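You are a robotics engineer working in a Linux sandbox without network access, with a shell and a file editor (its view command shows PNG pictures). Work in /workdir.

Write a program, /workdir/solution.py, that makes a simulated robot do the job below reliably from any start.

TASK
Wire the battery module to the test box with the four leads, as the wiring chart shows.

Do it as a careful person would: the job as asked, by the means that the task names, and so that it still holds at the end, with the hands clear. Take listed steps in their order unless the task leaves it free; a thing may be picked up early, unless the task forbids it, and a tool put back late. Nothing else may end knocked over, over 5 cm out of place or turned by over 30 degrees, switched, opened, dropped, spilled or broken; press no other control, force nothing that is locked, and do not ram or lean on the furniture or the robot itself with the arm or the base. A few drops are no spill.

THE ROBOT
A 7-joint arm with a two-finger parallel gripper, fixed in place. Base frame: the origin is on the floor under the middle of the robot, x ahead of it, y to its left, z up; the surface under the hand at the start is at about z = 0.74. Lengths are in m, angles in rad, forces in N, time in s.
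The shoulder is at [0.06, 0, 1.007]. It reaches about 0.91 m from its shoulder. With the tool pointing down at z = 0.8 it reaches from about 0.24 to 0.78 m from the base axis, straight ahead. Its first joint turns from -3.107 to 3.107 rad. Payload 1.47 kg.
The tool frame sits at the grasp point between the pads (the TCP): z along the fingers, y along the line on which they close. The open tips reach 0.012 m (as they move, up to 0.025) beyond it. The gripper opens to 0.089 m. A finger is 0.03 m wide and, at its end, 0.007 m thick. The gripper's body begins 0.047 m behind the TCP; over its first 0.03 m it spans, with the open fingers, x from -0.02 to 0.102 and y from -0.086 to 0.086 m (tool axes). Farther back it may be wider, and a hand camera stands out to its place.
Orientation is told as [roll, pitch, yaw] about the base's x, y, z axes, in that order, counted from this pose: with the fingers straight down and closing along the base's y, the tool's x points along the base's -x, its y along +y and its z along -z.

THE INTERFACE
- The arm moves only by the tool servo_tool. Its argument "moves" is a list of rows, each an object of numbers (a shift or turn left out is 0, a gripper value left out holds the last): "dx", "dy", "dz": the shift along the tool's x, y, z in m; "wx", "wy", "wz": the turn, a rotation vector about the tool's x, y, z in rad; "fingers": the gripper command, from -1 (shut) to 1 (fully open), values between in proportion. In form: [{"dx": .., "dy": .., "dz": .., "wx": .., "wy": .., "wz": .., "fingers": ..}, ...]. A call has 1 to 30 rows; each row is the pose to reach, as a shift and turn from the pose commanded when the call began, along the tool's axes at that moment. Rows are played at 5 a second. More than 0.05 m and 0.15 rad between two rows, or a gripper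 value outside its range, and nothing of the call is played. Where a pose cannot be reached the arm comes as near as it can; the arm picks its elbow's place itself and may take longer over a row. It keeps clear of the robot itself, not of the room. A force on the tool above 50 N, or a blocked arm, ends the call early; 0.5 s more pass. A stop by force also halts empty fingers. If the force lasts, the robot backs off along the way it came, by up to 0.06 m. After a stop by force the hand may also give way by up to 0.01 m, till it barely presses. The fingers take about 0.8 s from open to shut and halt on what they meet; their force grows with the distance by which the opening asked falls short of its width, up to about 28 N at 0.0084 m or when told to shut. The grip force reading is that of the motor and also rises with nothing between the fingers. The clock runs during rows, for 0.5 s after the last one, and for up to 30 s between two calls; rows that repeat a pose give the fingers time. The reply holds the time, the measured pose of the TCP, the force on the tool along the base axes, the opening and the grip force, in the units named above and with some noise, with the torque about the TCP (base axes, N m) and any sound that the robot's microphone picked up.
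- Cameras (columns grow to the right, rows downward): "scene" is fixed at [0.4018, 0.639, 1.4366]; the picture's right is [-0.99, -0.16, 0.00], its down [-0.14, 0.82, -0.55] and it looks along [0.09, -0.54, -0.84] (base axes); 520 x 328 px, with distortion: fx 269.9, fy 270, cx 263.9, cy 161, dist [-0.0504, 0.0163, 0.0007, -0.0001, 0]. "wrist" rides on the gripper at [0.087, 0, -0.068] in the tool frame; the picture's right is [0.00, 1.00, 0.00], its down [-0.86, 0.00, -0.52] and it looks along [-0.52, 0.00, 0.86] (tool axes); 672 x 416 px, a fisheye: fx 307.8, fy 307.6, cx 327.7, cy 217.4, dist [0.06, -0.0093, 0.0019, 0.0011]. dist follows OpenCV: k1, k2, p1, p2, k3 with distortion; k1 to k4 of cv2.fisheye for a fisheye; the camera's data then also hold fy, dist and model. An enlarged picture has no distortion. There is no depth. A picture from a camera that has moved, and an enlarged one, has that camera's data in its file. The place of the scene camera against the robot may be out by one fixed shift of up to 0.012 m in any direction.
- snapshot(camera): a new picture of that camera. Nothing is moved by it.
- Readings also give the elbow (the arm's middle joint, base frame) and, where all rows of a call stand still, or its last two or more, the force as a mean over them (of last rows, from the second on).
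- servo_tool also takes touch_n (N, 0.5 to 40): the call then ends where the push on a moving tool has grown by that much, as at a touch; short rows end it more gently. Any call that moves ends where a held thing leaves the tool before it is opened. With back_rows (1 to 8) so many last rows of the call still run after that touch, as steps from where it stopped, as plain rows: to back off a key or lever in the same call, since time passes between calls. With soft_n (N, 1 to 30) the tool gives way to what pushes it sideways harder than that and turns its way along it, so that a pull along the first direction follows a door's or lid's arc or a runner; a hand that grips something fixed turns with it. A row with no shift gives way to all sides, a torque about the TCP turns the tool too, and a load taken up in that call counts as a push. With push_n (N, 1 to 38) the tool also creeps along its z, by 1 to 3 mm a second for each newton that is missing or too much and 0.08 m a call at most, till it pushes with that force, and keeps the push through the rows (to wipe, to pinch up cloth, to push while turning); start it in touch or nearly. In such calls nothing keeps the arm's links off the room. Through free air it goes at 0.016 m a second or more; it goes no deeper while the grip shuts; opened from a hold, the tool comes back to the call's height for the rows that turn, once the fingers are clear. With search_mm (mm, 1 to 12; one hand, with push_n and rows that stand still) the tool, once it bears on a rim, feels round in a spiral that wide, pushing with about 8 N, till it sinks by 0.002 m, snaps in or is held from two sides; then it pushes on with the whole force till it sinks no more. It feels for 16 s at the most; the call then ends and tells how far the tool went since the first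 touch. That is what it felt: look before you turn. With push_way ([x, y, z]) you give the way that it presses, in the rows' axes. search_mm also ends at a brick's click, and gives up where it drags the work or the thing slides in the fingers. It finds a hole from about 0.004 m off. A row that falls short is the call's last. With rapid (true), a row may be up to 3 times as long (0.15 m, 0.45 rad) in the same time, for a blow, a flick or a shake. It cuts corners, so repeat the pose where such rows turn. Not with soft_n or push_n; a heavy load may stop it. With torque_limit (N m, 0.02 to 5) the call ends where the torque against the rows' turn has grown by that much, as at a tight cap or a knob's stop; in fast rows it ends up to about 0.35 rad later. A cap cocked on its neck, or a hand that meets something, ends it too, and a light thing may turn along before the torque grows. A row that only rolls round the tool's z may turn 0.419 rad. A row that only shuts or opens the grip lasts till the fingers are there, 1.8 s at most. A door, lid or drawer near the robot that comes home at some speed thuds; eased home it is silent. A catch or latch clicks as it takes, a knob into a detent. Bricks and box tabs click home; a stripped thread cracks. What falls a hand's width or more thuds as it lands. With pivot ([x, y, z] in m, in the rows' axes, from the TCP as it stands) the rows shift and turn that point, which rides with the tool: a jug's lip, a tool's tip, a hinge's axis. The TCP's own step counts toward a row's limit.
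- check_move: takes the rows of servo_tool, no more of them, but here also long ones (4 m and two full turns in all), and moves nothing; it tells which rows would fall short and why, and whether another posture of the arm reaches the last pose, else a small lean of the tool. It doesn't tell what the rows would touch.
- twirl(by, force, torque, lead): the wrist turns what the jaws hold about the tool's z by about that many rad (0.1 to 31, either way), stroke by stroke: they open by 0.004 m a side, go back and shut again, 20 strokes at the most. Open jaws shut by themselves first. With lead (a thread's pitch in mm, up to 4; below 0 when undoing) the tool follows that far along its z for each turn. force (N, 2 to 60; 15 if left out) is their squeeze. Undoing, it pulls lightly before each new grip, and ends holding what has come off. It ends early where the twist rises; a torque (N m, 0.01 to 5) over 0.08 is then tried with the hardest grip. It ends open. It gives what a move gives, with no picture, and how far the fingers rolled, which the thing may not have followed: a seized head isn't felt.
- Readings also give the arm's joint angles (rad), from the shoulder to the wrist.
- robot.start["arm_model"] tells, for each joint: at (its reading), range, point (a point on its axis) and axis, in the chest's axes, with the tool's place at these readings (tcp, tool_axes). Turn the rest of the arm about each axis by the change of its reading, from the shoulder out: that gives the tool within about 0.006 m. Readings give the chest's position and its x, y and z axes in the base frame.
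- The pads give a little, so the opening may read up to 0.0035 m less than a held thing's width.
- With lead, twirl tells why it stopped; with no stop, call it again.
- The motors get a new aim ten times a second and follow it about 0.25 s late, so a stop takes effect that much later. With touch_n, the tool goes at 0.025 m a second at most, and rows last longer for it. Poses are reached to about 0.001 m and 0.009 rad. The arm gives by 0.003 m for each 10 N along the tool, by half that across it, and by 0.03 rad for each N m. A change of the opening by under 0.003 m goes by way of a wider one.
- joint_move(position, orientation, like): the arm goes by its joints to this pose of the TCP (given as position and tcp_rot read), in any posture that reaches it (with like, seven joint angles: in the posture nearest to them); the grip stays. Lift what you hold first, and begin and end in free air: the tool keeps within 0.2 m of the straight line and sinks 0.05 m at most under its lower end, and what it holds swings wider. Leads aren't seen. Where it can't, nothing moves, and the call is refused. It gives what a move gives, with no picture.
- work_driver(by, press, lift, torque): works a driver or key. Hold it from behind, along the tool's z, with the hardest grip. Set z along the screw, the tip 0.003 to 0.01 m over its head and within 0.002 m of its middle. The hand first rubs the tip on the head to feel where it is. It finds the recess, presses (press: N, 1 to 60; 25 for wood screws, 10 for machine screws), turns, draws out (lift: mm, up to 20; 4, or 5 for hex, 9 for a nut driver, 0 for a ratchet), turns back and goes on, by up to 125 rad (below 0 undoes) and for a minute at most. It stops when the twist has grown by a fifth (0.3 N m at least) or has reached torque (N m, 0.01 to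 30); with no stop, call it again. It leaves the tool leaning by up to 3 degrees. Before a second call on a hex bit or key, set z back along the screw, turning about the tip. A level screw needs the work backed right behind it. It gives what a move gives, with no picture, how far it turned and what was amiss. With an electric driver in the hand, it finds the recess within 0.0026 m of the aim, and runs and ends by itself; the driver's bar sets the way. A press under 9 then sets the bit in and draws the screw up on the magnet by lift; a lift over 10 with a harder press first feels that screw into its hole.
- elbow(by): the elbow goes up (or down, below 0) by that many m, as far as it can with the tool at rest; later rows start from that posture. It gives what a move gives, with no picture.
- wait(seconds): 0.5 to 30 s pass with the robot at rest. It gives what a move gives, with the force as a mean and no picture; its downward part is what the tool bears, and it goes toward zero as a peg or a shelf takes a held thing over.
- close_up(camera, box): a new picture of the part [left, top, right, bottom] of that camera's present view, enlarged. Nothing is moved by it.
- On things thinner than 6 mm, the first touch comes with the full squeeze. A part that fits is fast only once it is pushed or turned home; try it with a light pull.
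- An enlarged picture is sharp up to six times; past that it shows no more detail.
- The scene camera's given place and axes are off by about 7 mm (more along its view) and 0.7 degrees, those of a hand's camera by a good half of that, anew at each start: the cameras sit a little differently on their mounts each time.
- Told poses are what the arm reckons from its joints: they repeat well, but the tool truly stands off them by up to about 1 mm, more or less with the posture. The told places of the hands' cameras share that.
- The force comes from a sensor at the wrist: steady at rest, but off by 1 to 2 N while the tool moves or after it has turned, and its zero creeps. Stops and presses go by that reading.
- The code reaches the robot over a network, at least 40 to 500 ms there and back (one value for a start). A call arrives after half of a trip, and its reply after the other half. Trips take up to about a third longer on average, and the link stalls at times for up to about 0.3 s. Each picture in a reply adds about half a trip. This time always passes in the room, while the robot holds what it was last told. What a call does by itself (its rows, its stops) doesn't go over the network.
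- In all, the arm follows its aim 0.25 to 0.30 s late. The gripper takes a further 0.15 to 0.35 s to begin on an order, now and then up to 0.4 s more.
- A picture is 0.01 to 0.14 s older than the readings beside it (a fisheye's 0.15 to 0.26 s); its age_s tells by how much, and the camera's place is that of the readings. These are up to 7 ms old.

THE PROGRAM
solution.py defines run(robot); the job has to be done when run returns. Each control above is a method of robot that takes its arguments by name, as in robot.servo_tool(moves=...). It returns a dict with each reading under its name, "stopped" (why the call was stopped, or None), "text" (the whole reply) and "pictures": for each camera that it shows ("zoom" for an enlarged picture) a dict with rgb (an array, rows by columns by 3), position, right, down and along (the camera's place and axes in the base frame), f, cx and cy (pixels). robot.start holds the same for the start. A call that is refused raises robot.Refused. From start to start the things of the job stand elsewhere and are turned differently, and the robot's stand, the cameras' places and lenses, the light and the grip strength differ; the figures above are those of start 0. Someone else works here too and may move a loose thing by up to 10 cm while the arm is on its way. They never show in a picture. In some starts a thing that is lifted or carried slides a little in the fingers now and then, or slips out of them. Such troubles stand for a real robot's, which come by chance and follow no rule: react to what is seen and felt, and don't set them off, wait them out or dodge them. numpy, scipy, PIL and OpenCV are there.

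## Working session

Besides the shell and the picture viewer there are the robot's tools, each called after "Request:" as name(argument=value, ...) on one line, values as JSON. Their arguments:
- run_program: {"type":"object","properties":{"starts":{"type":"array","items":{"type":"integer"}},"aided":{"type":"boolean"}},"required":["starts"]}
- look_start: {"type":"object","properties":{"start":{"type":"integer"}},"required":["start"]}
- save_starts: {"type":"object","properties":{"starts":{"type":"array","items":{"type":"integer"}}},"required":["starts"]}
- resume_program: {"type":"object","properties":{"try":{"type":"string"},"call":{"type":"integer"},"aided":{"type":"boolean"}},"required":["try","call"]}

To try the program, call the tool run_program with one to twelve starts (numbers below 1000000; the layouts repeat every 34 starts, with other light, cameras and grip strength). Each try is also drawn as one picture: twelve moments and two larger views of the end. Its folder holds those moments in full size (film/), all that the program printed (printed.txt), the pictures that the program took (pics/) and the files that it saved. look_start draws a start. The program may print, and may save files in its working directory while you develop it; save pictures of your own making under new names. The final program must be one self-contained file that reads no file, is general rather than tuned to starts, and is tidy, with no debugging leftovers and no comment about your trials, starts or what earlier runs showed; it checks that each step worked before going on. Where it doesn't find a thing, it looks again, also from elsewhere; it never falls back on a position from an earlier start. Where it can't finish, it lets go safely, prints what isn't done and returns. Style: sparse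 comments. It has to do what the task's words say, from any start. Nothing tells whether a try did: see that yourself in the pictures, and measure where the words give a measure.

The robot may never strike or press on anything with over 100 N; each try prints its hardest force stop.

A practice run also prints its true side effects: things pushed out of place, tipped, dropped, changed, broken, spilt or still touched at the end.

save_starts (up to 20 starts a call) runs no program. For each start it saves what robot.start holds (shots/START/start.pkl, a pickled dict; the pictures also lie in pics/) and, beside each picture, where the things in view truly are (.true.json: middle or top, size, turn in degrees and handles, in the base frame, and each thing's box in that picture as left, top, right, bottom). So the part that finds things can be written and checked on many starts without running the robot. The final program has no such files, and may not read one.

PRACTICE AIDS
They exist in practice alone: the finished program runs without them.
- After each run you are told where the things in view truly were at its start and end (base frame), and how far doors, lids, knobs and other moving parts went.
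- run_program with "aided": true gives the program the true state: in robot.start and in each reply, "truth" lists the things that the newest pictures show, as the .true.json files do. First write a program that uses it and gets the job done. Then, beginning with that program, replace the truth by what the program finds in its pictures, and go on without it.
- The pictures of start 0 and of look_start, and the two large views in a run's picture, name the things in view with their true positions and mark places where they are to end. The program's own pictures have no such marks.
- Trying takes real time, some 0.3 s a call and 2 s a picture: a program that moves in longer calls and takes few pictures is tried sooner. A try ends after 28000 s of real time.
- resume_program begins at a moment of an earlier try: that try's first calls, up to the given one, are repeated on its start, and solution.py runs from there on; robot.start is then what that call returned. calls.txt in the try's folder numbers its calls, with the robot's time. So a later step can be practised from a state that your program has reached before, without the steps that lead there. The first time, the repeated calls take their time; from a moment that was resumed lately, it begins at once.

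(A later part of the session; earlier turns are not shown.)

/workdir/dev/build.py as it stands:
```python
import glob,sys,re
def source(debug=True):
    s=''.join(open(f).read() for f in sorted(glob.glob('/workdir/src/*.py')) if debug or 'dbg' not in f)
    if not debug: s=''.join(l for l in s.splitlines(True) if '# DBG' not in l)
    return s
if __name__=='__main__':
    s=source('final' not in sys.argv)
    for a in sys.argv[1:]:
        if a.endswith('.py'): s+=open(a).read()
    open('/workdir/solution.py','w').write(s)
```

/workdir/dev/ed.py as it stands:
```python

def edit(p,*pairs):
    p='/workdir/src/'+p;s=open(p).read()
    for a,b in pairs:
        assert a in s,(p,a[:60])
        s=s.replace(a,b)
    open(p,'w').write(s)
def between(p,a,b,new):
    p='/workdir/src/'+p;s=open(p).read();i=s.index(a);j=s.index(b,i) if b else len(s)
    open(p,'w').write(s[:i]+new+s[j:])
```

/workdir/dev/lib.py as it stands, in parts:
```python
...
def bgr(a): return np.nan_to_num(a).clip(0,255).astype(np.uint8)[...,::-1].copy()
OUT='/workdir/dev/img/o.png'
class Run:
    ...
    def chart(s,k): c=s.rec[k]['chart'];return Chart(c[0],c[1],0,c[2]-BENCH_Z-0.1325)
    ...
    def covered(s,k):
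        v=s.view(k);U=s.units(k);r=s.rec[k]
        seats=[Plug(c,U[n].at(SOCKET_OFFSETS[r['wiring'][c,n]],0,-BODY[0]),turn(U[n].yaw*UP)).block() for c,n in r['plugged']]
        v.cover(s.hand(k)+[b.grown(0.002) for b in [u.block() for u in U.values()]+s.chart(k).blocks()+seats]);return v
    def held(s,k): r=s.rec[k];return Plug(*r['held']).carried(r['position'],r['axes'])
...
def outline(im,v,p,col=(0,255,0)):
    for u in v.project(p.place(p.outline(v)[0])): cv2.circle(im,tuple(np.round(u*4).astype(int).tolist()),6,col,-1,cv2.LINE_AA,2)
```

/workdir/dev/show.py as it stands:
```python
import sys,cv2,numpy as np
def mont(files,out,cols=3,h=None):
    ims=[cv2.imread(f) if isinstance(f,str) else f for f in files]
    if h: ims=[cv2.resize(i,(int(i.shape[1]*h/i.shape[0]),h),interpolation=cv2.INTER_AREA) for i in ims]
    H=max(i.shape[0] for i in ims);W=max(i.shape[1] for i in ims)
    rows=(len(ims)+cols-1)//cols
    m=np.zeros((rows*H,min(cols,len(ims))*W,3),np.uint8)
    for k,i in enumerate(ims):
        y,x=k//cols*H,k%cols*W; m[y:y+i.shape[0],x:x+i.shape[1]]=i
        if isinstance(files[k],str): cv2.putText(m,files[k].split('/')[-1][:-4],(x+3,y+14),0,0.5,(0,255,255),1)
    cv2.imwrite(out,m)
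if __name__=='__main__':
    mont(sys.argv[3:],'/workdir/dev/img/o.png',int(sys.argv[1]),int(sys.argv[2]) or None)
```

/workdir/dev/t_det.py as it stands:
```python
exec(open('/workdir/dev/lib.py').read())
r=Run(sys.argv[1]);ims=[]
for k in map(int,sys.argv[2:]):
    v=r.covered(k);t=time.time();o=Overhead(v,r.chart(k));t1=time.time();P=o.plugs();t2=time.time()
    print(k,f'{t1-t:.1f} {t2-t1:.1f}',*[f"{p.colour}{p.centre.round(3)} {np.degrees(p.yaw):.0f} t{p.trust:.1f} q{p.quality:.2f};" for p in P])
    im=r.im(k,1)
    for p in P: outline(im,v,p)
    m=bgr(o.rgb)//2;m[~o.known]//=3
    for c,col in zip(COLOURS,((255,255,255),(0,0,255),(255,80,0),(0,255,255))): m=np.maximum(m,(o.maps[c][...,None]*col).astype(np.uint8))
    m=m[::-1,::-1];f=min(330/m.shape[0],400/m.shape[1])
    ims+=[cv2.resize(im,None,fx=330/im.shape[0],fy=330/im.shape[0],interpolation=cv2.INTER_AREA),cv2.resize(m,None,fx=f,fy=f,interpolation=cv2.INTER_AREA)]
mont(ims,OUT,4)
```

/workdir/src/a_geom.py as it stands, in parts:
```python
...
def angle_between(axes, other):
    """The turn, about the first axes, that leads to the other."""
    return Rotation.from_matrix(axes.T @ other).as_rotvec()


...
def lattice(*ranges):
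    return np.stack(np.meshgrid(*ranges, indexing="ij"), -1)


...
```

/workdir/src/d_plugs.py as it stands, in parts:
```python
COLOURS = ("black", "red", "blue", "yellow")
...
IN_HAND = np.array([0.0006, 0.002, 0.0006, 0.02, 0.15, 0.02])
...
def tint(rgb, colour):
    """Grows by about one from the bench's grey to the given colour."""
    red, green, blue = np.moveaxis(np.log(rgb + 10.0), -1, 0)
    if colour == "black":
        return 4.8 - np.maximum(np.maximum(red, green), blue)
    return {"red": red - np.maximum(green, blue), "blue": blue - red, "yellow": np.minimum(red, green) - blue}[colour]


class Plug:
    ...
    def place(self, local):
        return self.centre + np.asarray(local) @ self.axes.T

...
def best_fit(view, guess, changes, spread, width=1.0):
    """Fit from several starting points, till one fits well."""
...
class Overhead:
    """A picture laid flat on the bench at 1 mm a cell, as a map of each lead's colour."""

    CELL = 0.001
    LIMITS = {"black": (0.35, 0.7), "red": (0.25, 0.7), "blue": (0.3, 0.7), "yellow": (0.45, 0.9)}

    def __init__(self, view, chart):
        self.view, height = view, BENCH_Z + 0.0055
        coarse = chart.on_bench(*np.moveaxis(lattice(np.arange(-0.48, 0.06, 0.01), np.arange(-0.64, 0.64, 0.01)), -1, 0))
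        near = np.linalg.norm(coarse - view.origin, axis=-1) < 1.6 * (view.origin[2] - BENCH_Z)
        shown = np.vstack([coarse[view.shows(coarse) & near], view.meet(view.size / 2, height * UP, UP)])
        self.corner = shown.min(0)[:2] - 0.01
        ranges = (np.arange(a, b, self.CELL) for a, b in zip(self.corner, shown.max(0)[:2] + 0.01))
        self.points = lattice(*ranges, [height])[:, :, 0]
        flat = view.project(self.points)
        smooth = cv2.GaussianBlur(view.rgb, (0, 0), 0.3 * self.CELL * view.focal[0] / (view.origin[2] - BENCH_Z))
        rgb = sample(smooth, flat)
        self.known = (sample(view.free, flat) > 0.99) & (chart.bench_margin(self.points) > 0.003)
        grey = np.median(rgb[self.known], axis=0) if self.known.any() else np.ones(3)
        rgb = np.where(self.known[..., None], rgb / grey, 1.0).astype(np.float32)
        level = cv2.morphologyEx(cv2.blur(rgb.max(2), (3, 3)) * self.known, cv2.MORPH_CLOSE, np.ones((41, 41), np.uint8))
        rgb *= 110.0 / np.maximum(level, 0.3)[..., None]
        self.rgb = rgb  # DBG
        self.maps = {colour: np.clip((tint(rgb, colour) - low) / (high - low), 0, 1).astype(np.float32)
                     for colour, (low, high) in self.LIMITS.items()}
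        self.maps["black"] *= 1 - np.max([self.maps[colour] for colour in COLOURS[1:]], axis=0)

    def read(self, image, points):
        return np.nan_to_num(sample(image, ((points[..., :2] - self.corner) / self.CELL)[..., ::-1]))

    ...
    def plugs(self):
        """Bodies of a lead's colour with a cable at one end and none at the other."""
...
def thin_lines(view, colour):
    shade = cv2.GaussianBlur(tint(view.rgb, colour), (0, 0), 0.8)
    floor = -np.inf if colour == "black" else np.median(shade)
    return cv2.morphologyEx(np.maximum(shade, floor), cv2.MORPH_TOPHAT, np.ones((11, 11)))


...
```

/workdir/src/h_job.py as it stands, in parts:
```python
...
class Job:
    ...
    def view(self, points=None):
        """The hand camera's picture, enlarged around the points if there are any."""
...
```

```bash
cd /workdir && python3 dev/t_det.py 013_start33 11 12 13 14 15 16
```

```text
11 0.2 0.9 blue[ 0.595 -0.431  0.746] 28 t4.8 q1.00; blue[ 0.616 -0.47   0.746] 29 t4.8 q0.98; yellow[ 0.781 -0.316  0.746] 3 t4.7 q0.98; yellow[ 0.78  -0.361  0.746] -0 t4.7 q0.97;
12 0.0 0.5
13 0.0 0.4
14 0.1 0.8 black[0.691 0.2   0.746] 2 t3.9 q0.58; black[0.683 0.241 0.746] 0 t4.1 q0.72; red[0.698 0.46  0.746] 6 t4.5 q0.93; red[0.703 0.417 0.746] 5 t4.6 q0.97;
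15 0.0 0.5
16 0.0 0.4 black[0.69  0.205 0.746] 11 t4.6 q0.97;
```

View /workdir/dev/img/o.png

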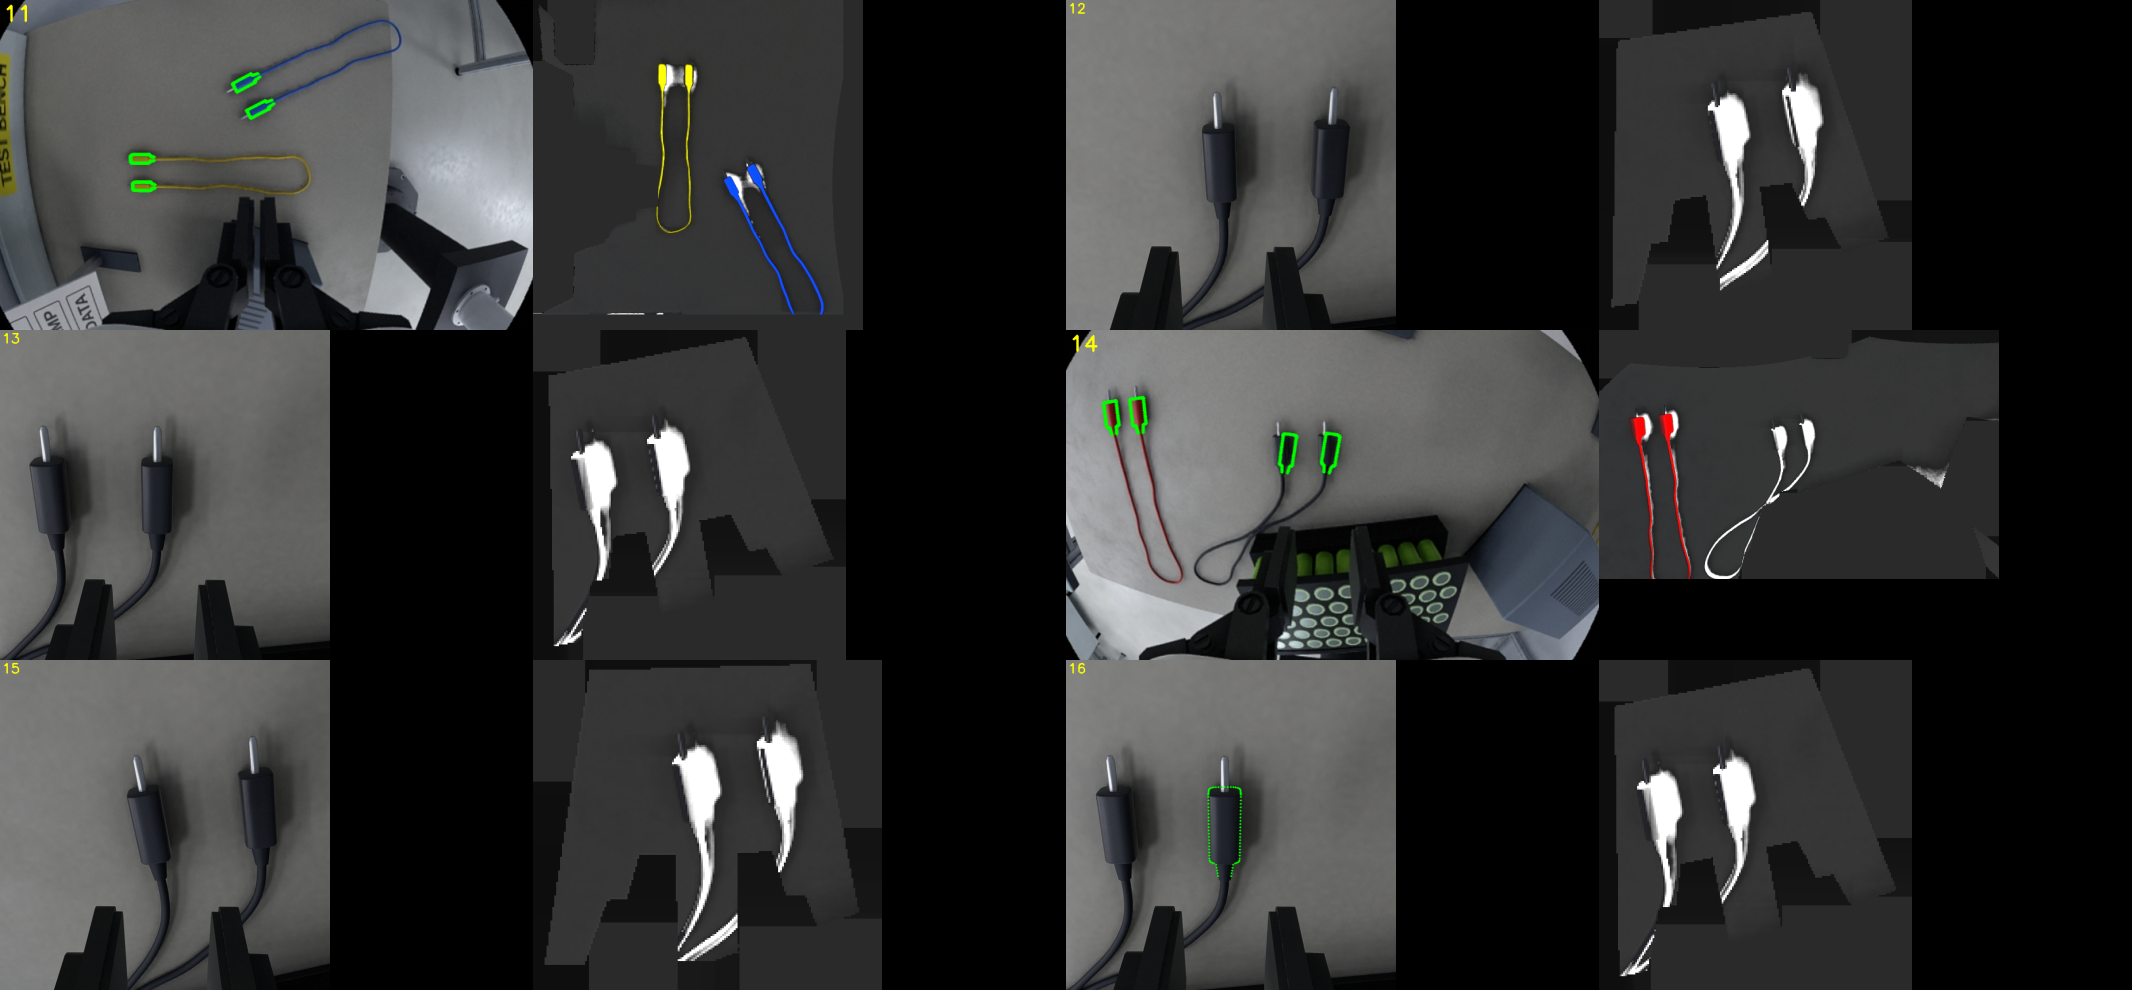

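```bash
cd /workdir && cat > dev/t_chroma.py <<'E'
exec(open('/workdir/dev/lib.py').read())
ims=[]
for a in sys.argv[1:]:
    n,k=a.split(':');r=Run(n);k=int(k);v=r.covered(k);o=Overhead(v,r.chart(k))
    rgb=o.rgb[::-1,::-1]
    L=np.log(rgb+10);c=L[...,2]-L[...,0]
    f=min(300/rgb.shape[0],400/rgb.shape[1])
    for m in (bgr(255*(rgb/200).clip(0,1)**0.7),bgr(np.dstack([128+600*c]*3)),bgr(np.dstack([255*o.maps['black'][::-1,::-1]]*3))):
        ims.append(cv2.resize(m,None,fx=f,fy=f,interpolation=cv2.INTER_LINEAR))
mont(ims,OUT,6)
E
python3 dev/t_chroma.py 013_start33:12 013_start33:13 013_start7:12 013_start7:14 013_start7:15 013_start7:17 013_start16:12 013_start16:14
```

```text
(no output)
```

View /workdir/dev/img/o.png

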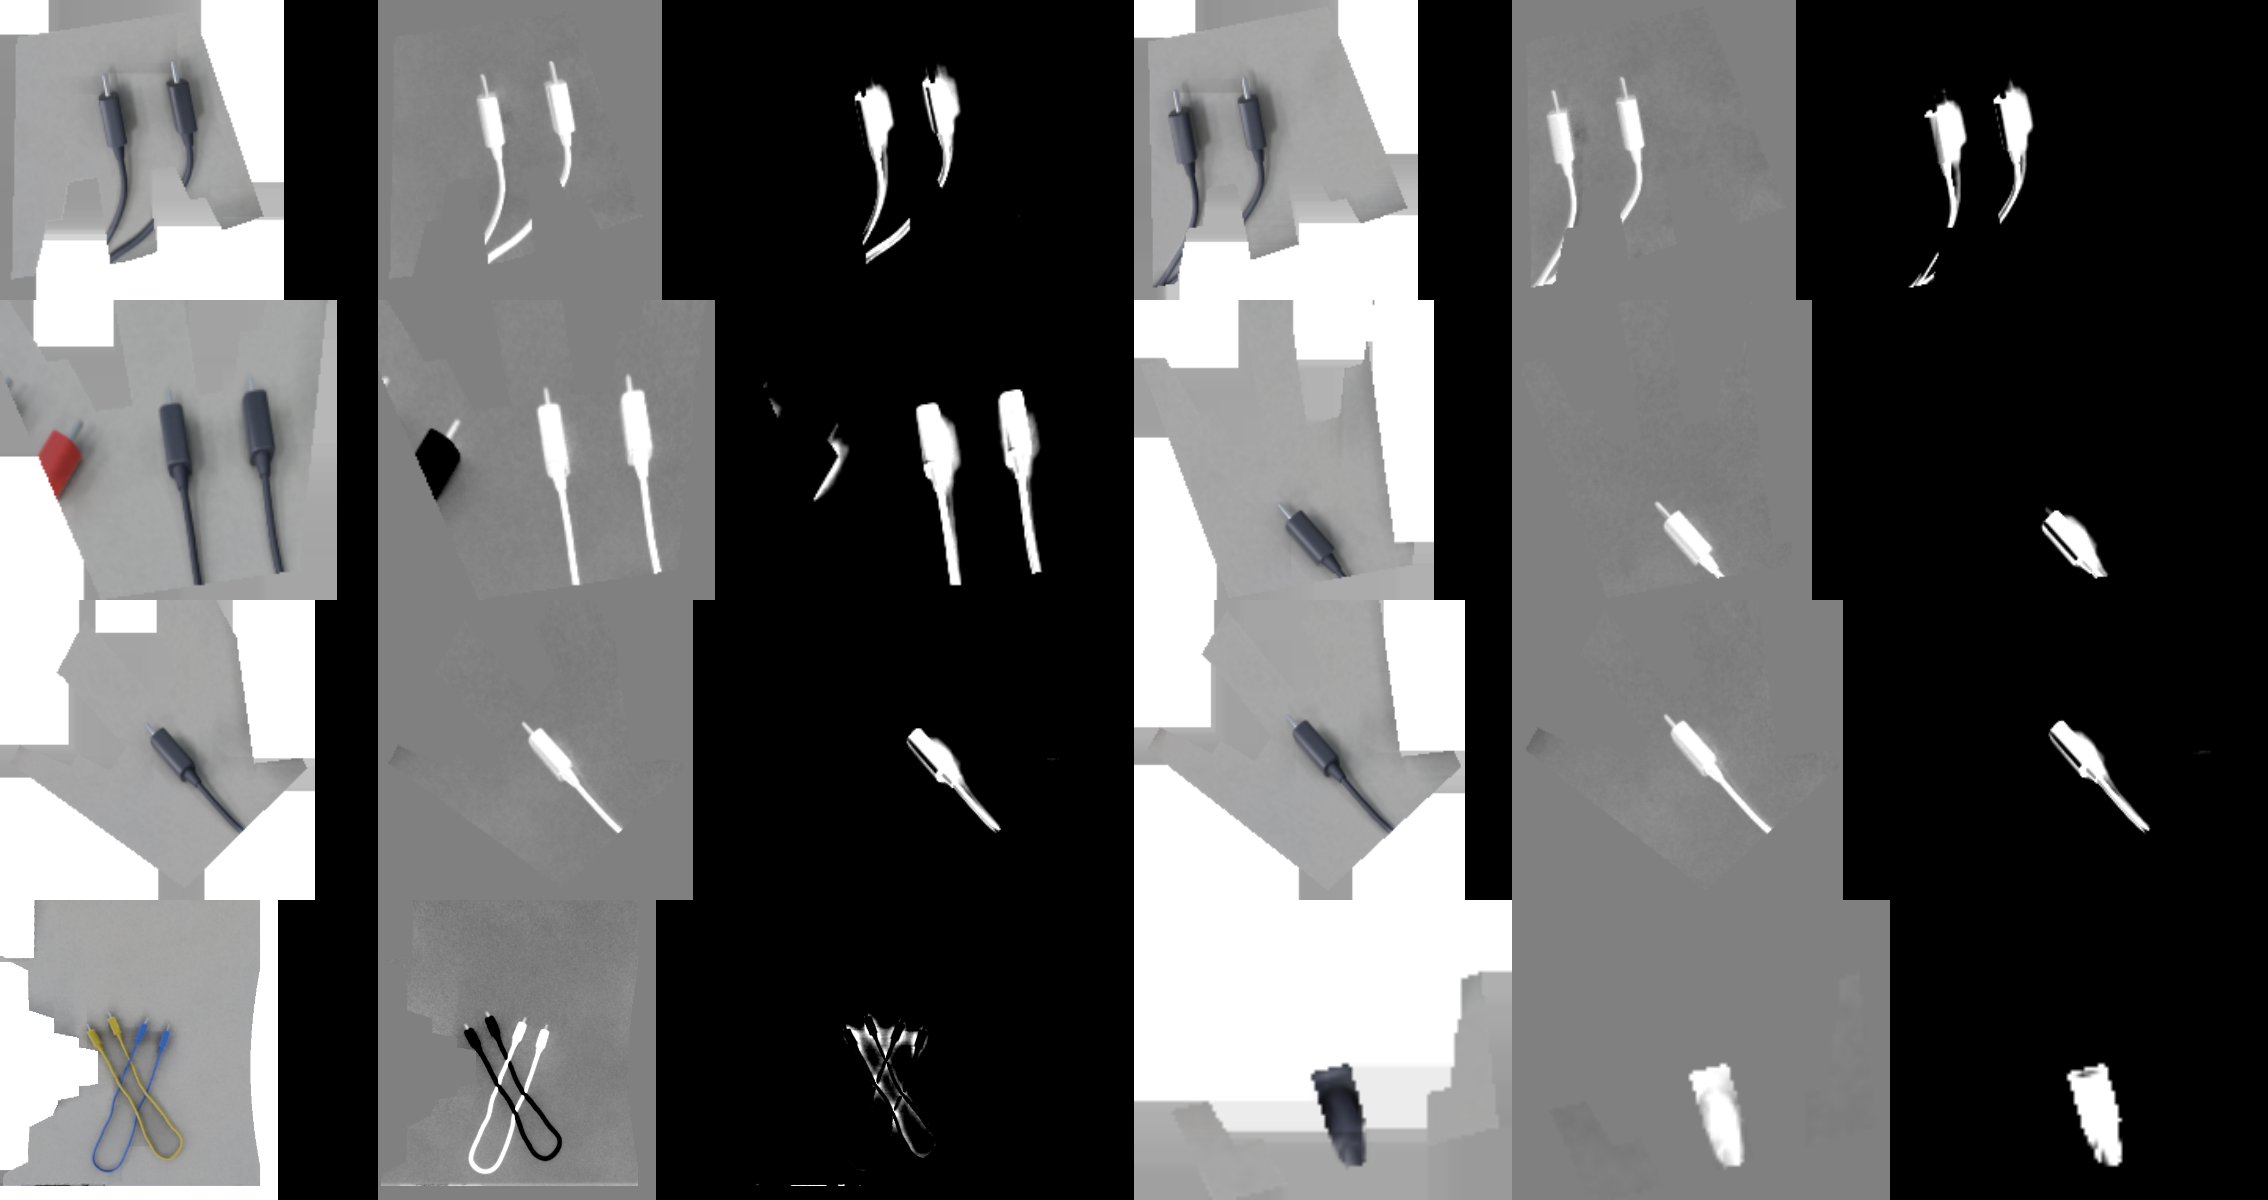

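```bash
cd /workdir && cat > dev/t_stat.py <<'E'
exec(open('/workdir/dev/lib.py').read())
rows=collections.defaultdict(list)
for n in ['009_start1','009_start21','009_start22','009_start24','010_start7','012_start5','013_start16','013_start33','013_start7']:
    r=Run(n)
    for k in range(9,min(len(r.rec),len(r.files),30)):
        try:
            if 'held' in r.rec[k] or len(r.rec[k]['units'])<2: continue
            r.rec[k].setdefault('plugged',set())
            v=r.covered(k);o=Overhead(v,r.chart(k))
        except Exception as e: print(n,k,e);continue
        L=np.log(o.rgb+10);c=(L[...,2]-L[...,0]).astype(np.float32);d=tint(o.rgb,'black').astype(np.float32)
        for p in o.plugs():
            if p.colour in('black','blue') and p.trust>4.1:
                pts=p.place(lattice([-0.01,-0.005,0,0.005,0.01],[-0.004,-0.002,0,0.002,0.004],[0.0]))
                a=o.read(c,pts);b=o.read(d,pts)
                rows[n,p.colour,p.blur>0.0005].append([*np.percentile(a,[5,50,95]),*np.percentile(b,[5,50,95]),c[o.known].std()*0+np.percentile(c[o.known],84)-np.median(c[o.known])])
for k,v in sorted(rows.items(),key=lambda kv:kv[0][1:]): print(k,len(v),np.mean(v,0).round(2),'minmed',np.min(np.array(v)[:,1]).round(2),'maxmed',np.max(np.array(v)[:,1]).round(2))
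E
python3 dev/t_stat.py
```

```text
Traceback (most recent call last):
  File "/workdir/dev/t_stat.py", line 4, in <module>
    r=Run(n)
  File "<string>", line 14, in __init__
FileNotFoundError: [Errno 2] No such file or directory: '/workdir/runs/009_start1/records.pkl'
```

```bash
cd /workdir && ls runs/*/records.pkl; sed -i "s/'009_start1','009_start21','009_start22','009_start24',//" dev/t_stat.py; python3 dev/t_stat.py; ls dev; ls shots | head -50 | tr '\n' ' '
```

```text
runs/011_start5/records.pkl
runs/012_start5/records.pkl
runs/013_start16/records.pkl
runs/013_start33/records.pkl
runs/013_start7/records.pkl
base.py
build.py
cal.py
cal9.pkl
collect.py
ed.py
fing.py
geo.py
head.py
img
kin.py
lib.py
log.sh
m7.pkl
mont.py
pics.py
show.py
t_chart.py
t_chroma.py
t_det.py
t_held.py
t_held2.py
t_jm.py
t_lay.py
t_plan.py
t_plugs.py
t_stat.py
t_trace.py
t_v.py
truth.py
0 1 10 11 12 13 14 15 16 17 18 19 2 20 21 22 23 24 25 26 27 28 29 3 30 31 32 33 4 5 6 7 8 9 Traceback (most recent call last):
  File "/workdir/dev/t_stat.py", line 4, in <module>
    r=Run(n)
  File "<string>", line 14, in __init__
FileNotFoundError: [Errno 2] No such file or directory: '/workdir/runs/010_start7/records.pkl'
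```

```bash
cd /workdir && sed -i "s/'010_start7',//" dev/t_stat.py; python3 dev/t_stat.py; cat dev/t_plugs.py dev/truth.py | head -60; ls shots/3 shots/3/pics
```

```text
('012_start5', 'black', np.False_) 4 [0.15 0.18 0.19 0.69 0.73 0.84 0.01] minmed 0.18 maxmed 0.19
('013_start16', 'black', np.False_) 3 [0.18 0.23 0.24 0.51 0.85 0.99 0.01] minmed 0.21 maxmed 0.24
('013_start33', 'black', np.False_) 2 [0.16 0.24 0.26 0.28 0.82 1.16 0.01] minmed 0.24 maxmed 0.25
('013_start7', 'black', np.False_) 4 [0.19 0.26 0.28 0.52 0.88 1.03 0.01] minmed 0.25 maxmed 0.27
('012_start5', 'black', np.True_) 25 [0.13 0.19 0.22 0.69 0.86 1.15 0.01] minmed 0.15 maxmed 0.21
('013_start16', 'black', np.True_) 3 [0.1  0.13 0.19 0.36 0.81 1.26 0.02] minmed 0.0 maxmed 0.23
('013_start33', 'black', np.True_) 1 [-0.01  0.03  0.23  0.62  1.25  1.48  0.02] minmed 0.03 maxmed 0.03
('013_start7', 'black', np.True_) 5 [0.13 0.21 0.27 0.43 0.89 1.19 0.02] minmed 0.05 maxmed 0.27
('013_start16', 'blue', np.False_) 3 [ 1.27  1.33  1.36 -0.    0.02  0.08  0.02] minmed 1.31 maxmed 1.34
('012_start5', 'blue', np.True_) 14 [0.98 1.13 1.3  0.   0.03 0.16 0.01] minmed 0.0 maxmed 1.27
('013_start16', 'blue', np.True_) 4 [1.2  1.31 1.41 0.   0.05 0.18 0.02] minmed 1.26 maxmed 1.37
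('013_start33', 'blue', np.True_) 4 [ 0.97  1.23  1.3  -0.    0.04  0.13  0.02] minmed 1.14 maxmed 1.32
('013_start7', 'blue', np.True_) 12 [1.34 1.44 1.54 0.   0.02 0.11 0.02] minmed 1.4 maxmed 1.49
exec(open('/workdir/dev/lib.py').read())
from truth import truth
cal=pickle.load(open('/workdir/dev/cal9.pkl','rb'));ims=[]
def drawplug(im,o,p,k=1):
    c=p.place(np.array([[15,6.5,0],[15,-6.5,0],[-15,-6.5,0],[-15,6.5,0],[15,6.5,0],[15,0,0],[29,0,0]])*.001)
    cv2.polylines(im,[(((c[:,:2]-o.corner)/o.CELL)[:,::-1]*k).round().astype(np.int32)],False,(0,255,0),1)
for s in (21,1,22,24):
    D=f'/workdir/runs/009_start{s}/'
    U=[Unit(k,*v) for k,v in cal[s][1].items()]
    def view(n):
        v=View(pic(D+n+'.pkl'),cal[s][0]);p,R,q,w=pickle.load(open(D+n+'_pose.pkl','rb'))
        v.cover([b.carried(p,R).grown(0.002) for b in finger_blocks(w)]);return v
    t=time.time();ch=find_chart(view('chart'));ch=refine_chart(view('chart'),ch) or ch
    print(read_chart(view('chart'),ch,{u.kind:panel_words(View(pic(D+u.kind[:3]+'1z.pkl'),cal[s][0]),u) for u in U}))
    T=[t for t in truth(s) if 'plug' in t['name']]
    for n in ('modB','boxB','rear'):
        v=view(n);v.cover([b.grown(0.003) for b in [u.block() for u in U]+ch.blocks()])
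        t=time.time();o=Overhead(v,ch);t1=time.time();P=o.plugs();t2=time.time()
        out=[]
        for p in P:
            tt=min(T,key=lambda t:np.linalg.norm(p.centre-t['centre']))
            e=(p.place([0.002,0,0])-tt['centre'])*1000
            out.append(f"{p.colour[:3]} s{p.score:.1f} q{p.quality:.2f} e{e[0]:.0f},{e[1]:.0f},{e[2]:.0f} {np.degrees(wrap(p.yaw-np.radians(tt['yaw']+90))):.0f}d")
        print(s,n,f'{t1-t:.1f} {t2-t1:.1f}',' | '.join(out))
        im=bgr(sample(v.rgb,v.project(o.points)))//2;im[~o.known]//=3
        for c,col in zip(COLOURS,((255,255,255),(0,0,255),(255,80,0),(0,255,255))): im=np.maximum(im,(o.maps[c][...,None]*col).astype(np.uint8))
        for p in P: drawplug(im,o,p)
        ims.append(im[::-1,::-1])
mont(ims[:6],OUT,3,420)
import json,glob,pickle,numpy as np
def truth(s):
    T={}
    for f in glob.glob(f'/workdir/shots/{s}/pics/*.true.json'):
        j=json.load(open(f));j=j if isinstance(j,list) else j.get('things',j)
        for t in j: T[(t['name'],tuple(t.get('centre',t.get('top',[]))))]=t
    for f in glob.glob(f'/workdir/runs/009_start{s}/truth.pkl'):
        for t in pickle.load(open(f,'rb')):
            if not any(k[0]==t['name'] and np.linalg.norm(np.subtract(k[1],t['centre']))<0.008 for k in T): T[(t['name'],tuple(t['centre']))]=t
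    return list(T.values())
shots/3:
pics
start.pkl

shots/3/pics:
000_scene.json
000_scene.png
000_scene.true.json
000_wrist.json
000_wrist.png
000_wrist.true.json
```

```bash
cd /workdir && python3 - <<'E'
exec(open('/workdir/dev/ed.py').read())
edit('d_plugs.py',('''    """Grows by about one from the bench's grey to the given colour."""
    red, green, blue = np.moveaxis(np.log(rgb + 10.0), -1, 0)
    if colour == "black":
        return 4.8 - np.maximum(np.maximum(red, green), blue)
    return {"red": red - np.maximum(green, blue), "blue": blue - red, "yellow": np.minimum(red, green) - blue}[colour]
''','''    """Grows by about one from the bench's grey to the given colour. Black plastic is bluer than a shadow."""
    red, green, blue = np.moveaxis(np.log(rgb + 10.0), -1, 0)
    dark = 4.8 - np.maximum(np.maximum(red, green), blue)
    return {"dark": dark, "black": 0.5 * dark + 2.5 * (blue - red), "red": red - np.maximum(green, blue), "blue": blue - red,
            "yellow": np.minimum(red, green) - blue}[colour]
'''),
('''    LIMITS = {"black": (0.35, 0.7), "red": (0.25, 0.7), "blue": (0.3, 0.7), "yellow": (0.45, 0.9)}
''',''),
('''        self.maps = {colour: np.clip((tint(rgb, colour) - low) / (high - low), 0, 1).astype(np.float32)
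                     for colour, (low, high) in self.LIMITS.items()}
        self.maps["black"] *= 1 - np.max([self.maps[colour] for colour in COLOURS[1:]], axis=0)
''','''
        def ramp(colour, low, high):
            return np.clip((tint(rgb, colour) - low) / (high - low), 0, 1).astype(np.float32)

        self.maps = {"red": ramp("red", 0.25, 0.7), "blue": ramp("blue", 0.4, 0.8), "yellow": ramp("yellow", 0.45, 0.9)}
        self.maps["black"] = ramp("blue", 0.05, 0.13) * ramp("dark", 0.1, 0.35) * (1 - cv2.dilate(self.maps["blue"], np.ones((3, 3))))
'''),
('''    shade = cv2.GaussianBlur(tint(view.rgb, colour), (0, 0), 0.8)''','''    shade = cv2.GaussianBlur(tint(view.rgb, "dark" if colour == "black" else colour), (0, 0), 0.8)'''))
E
python3 dev/build.py; python3 dev/t_det.py 013_start33 9 10 12 13 14 15 
```

```text
9 0.2 0.5 red[0.698 0.459 0.746] 7 t4.8 q1.00; red[0.703 0.416 0.746] 6 t4.7 q1.00; black[0.681 0.247 0.746] 11 t4.4 q0.99;
10 0.5 1.1 red[0.704 0.417 0.746] 4 t4.3 q0.94; red[0.699 0.459 0.746] 3 t4.0 q0.84; blue[ 0.592 -0.433  0.746] 29 t4.6 q0.94; blue[ 0.613 -0.472  0.746] 31 t4.5 q0.93; yellow[ 0.779 -0.317  0.746] -1 t4.5 q0.98; yellow[ 0.778 -0.361  0.746] -2 t4.5 q1.00; black[0.69  0.206 0.746] 12 t3.8 q0.65; black[0.681 0.248 0.746] 9 t3.7 q0.61;
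12 0.0 0.1 black[0.69  0.205 0.746] 11 t4.6 q0.92; black[0.681 0.248 0.746] 11 t4.6 q0.95;
13 0.0 0.2 black[0.69  0.205 0.746] 11 t4.6 q0.93; black[0.681 0.248 0.746] 10 t4.3 q0.77;
14 0.1 0.5 red[0.698 0.46  0.746] 6 t4.5 q0.93; red[0.703 0.417 0.746] 5 t4.6 q0.97; black[0.689 0.205 0.746] 11 t4.6 q0.93; black[0.681 0.249 0.746] 11 t4.6 q0.94;
15 0.0 0.1 black[0.69  0.205 0.746] 11 t4.7 q0.95; black[0.681 0.249 0.746] 11 t4.7 q0.95;
```

View /workdir/dev/img/o.png

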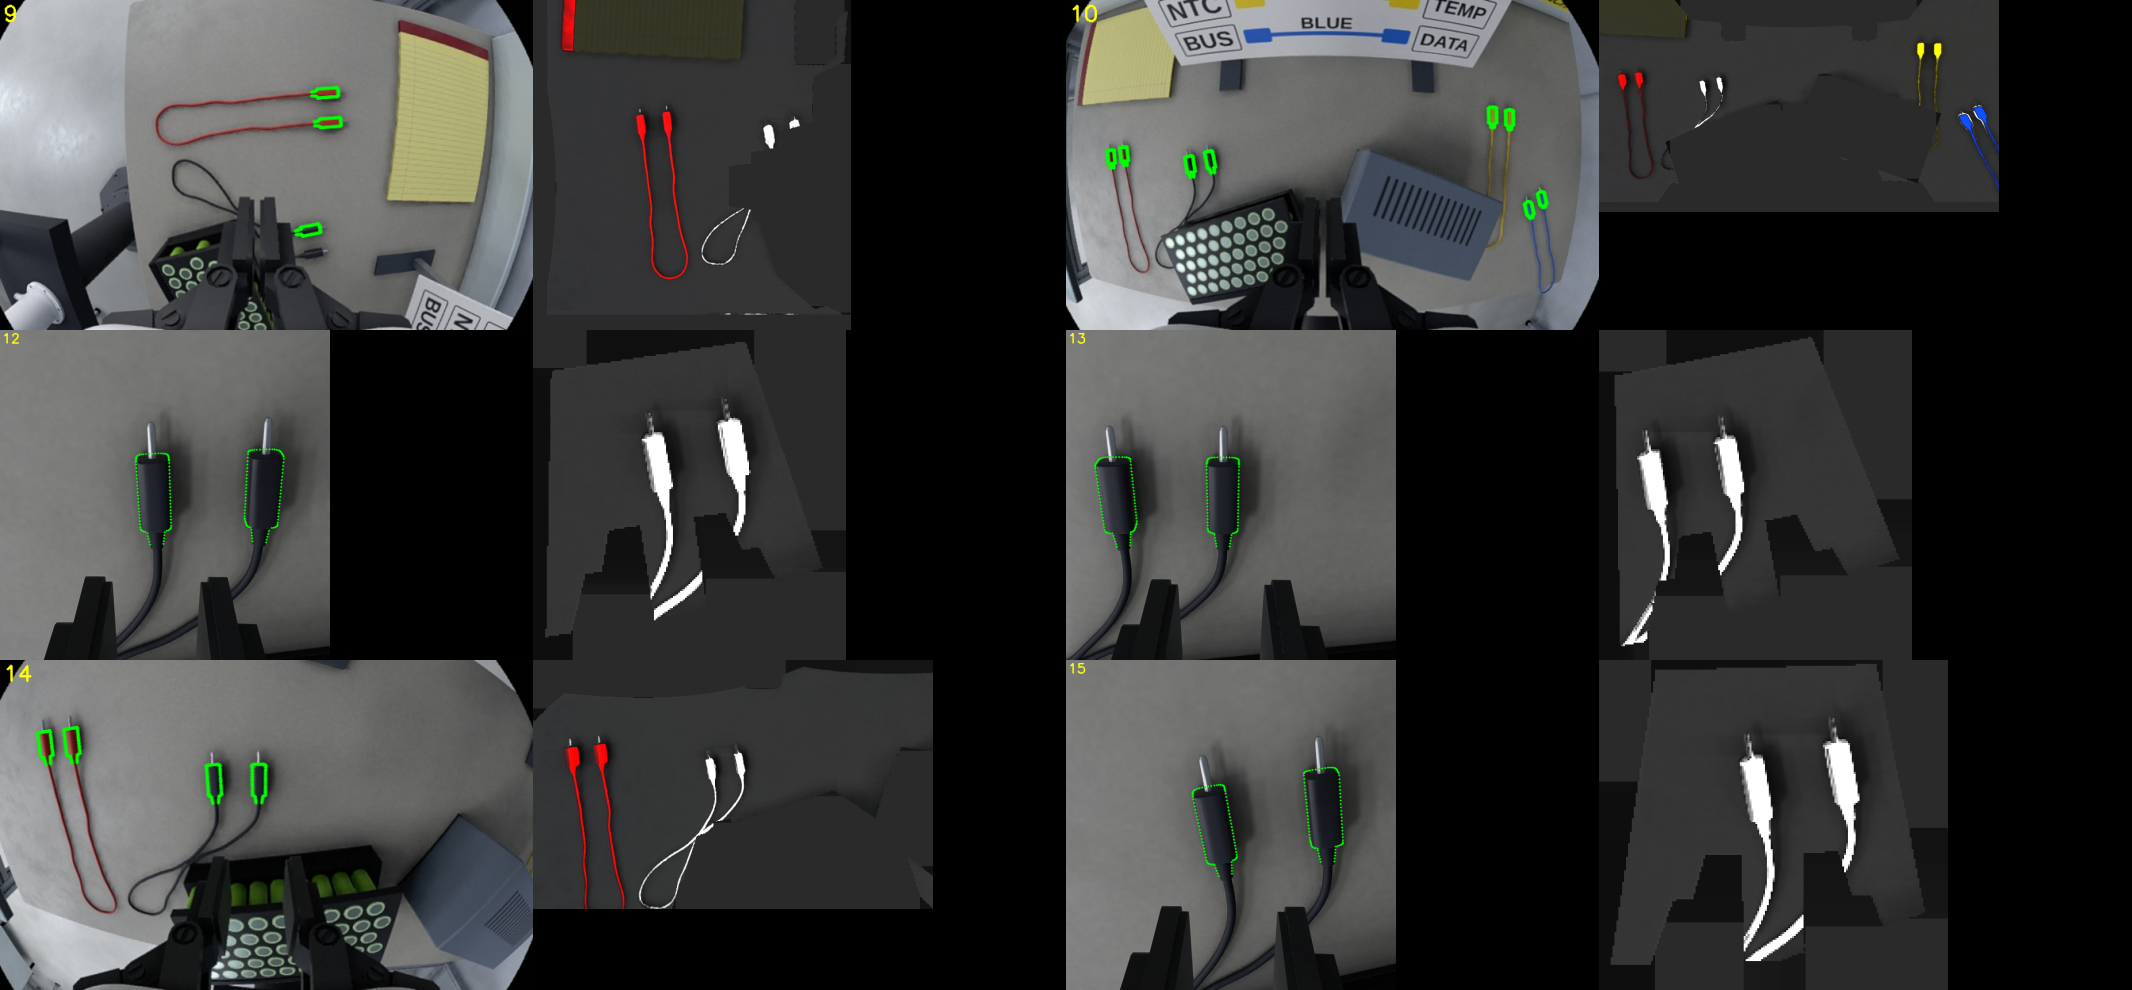

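```bash
cd /workdir && cat dev/t_held.py; python3 - <<'E'
exec(open('/workdir/dev/lib.py').read())
ims=[]
for n in ['011_start5','012_start5','013_start16','013_start33','013_start7']:
    r=Run(n)
    for k,rec in enumerate(r.rec):
        if 'held' in rec and rec['held'][0]=='black' and k<len(r.files):
            v=r.view(k);g=r.held(k)
            changes = [[slid, 0, sunk, 0, angle, 0] for slid, sunk in ((0.0, 0.0), (0.0, -0.004), (0.005, 0.0), (-0.005, 0.0)) for angle in (0.0, -0.25, 0.25)]
            im=r.im(k,0.6)
            for col,c in (('dark',(0,0,255)),('black',(0,255,0))):
                g.colour=col
                b=best_fit(v,g,changes,IN_HAND,(rec['opening']-0.0007)/0.0128)
                print(n,k,col,((b.centre-g.centre)@g.axes*1000).round(1),angle_between(g.axes,b.axes).round(3),round(b.quality,2))
                outline(im,v,b,c)
            ims.append(im)
mont(ims,OUT,4,400)
E
```

```text
exec(open('/workdir/dev/lib.py').read())
r=Run(sys.argv[1]);ims=[]
for k in map(int,sys.argv[2:]):
    v=r.view(k);g=r.held(k);im=r.im(k,0.8);outline(im,v,g)
    for u in v.project(g.place([[0.029,0,0],[0.0145,0,0.0064],[-0.0145,0,0.0064],[-0.025,0,0.0028]])): cv2.circle(im,tuple(np.round(u).astype(int).tolist()),3,(255,0,255),-1)
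    ims.append(im)
mont(ims,OUT,4,480)
012_start5 112 dark [0.  0.2 0.2] [0.006 0.015 0.005] 0.87
012_start5 112 black [-0.   0.2  0.3] [0.006 0.017 0.003] 0.83
013_start16 14 dark [-0.8  0.3  0. ] [ 0.002 -0.005  0.003] 0.86
013_start16 14 black [-1.   0.3  0.2] [0.001 0.004 0.003] 0.87
013_start16 18 dark [0.3 0.5 0. ] [ 0.033 -0.02  -0.005] 0.8
013_start16 18 black [0.2 0.6 0.2] [ 0.034 -0.013 -0.005] 0.75
013_start7 13 dark [-0.5  0.4  0.9] [-0.003 -0.011 -0.007] 0.81
013_start7 13 black [-0.2  0.3  0.7] [ 0.001 -0.015 -0.01 ] 0.77
013_start7 62 dark [ 0.6  0.5 -0.1] [ 0.025  0.037 -0.004] 0.8
013_start7 62 black [0.  0.5 0.5] [ 0.031  0.055 -0.021] 0.58
```

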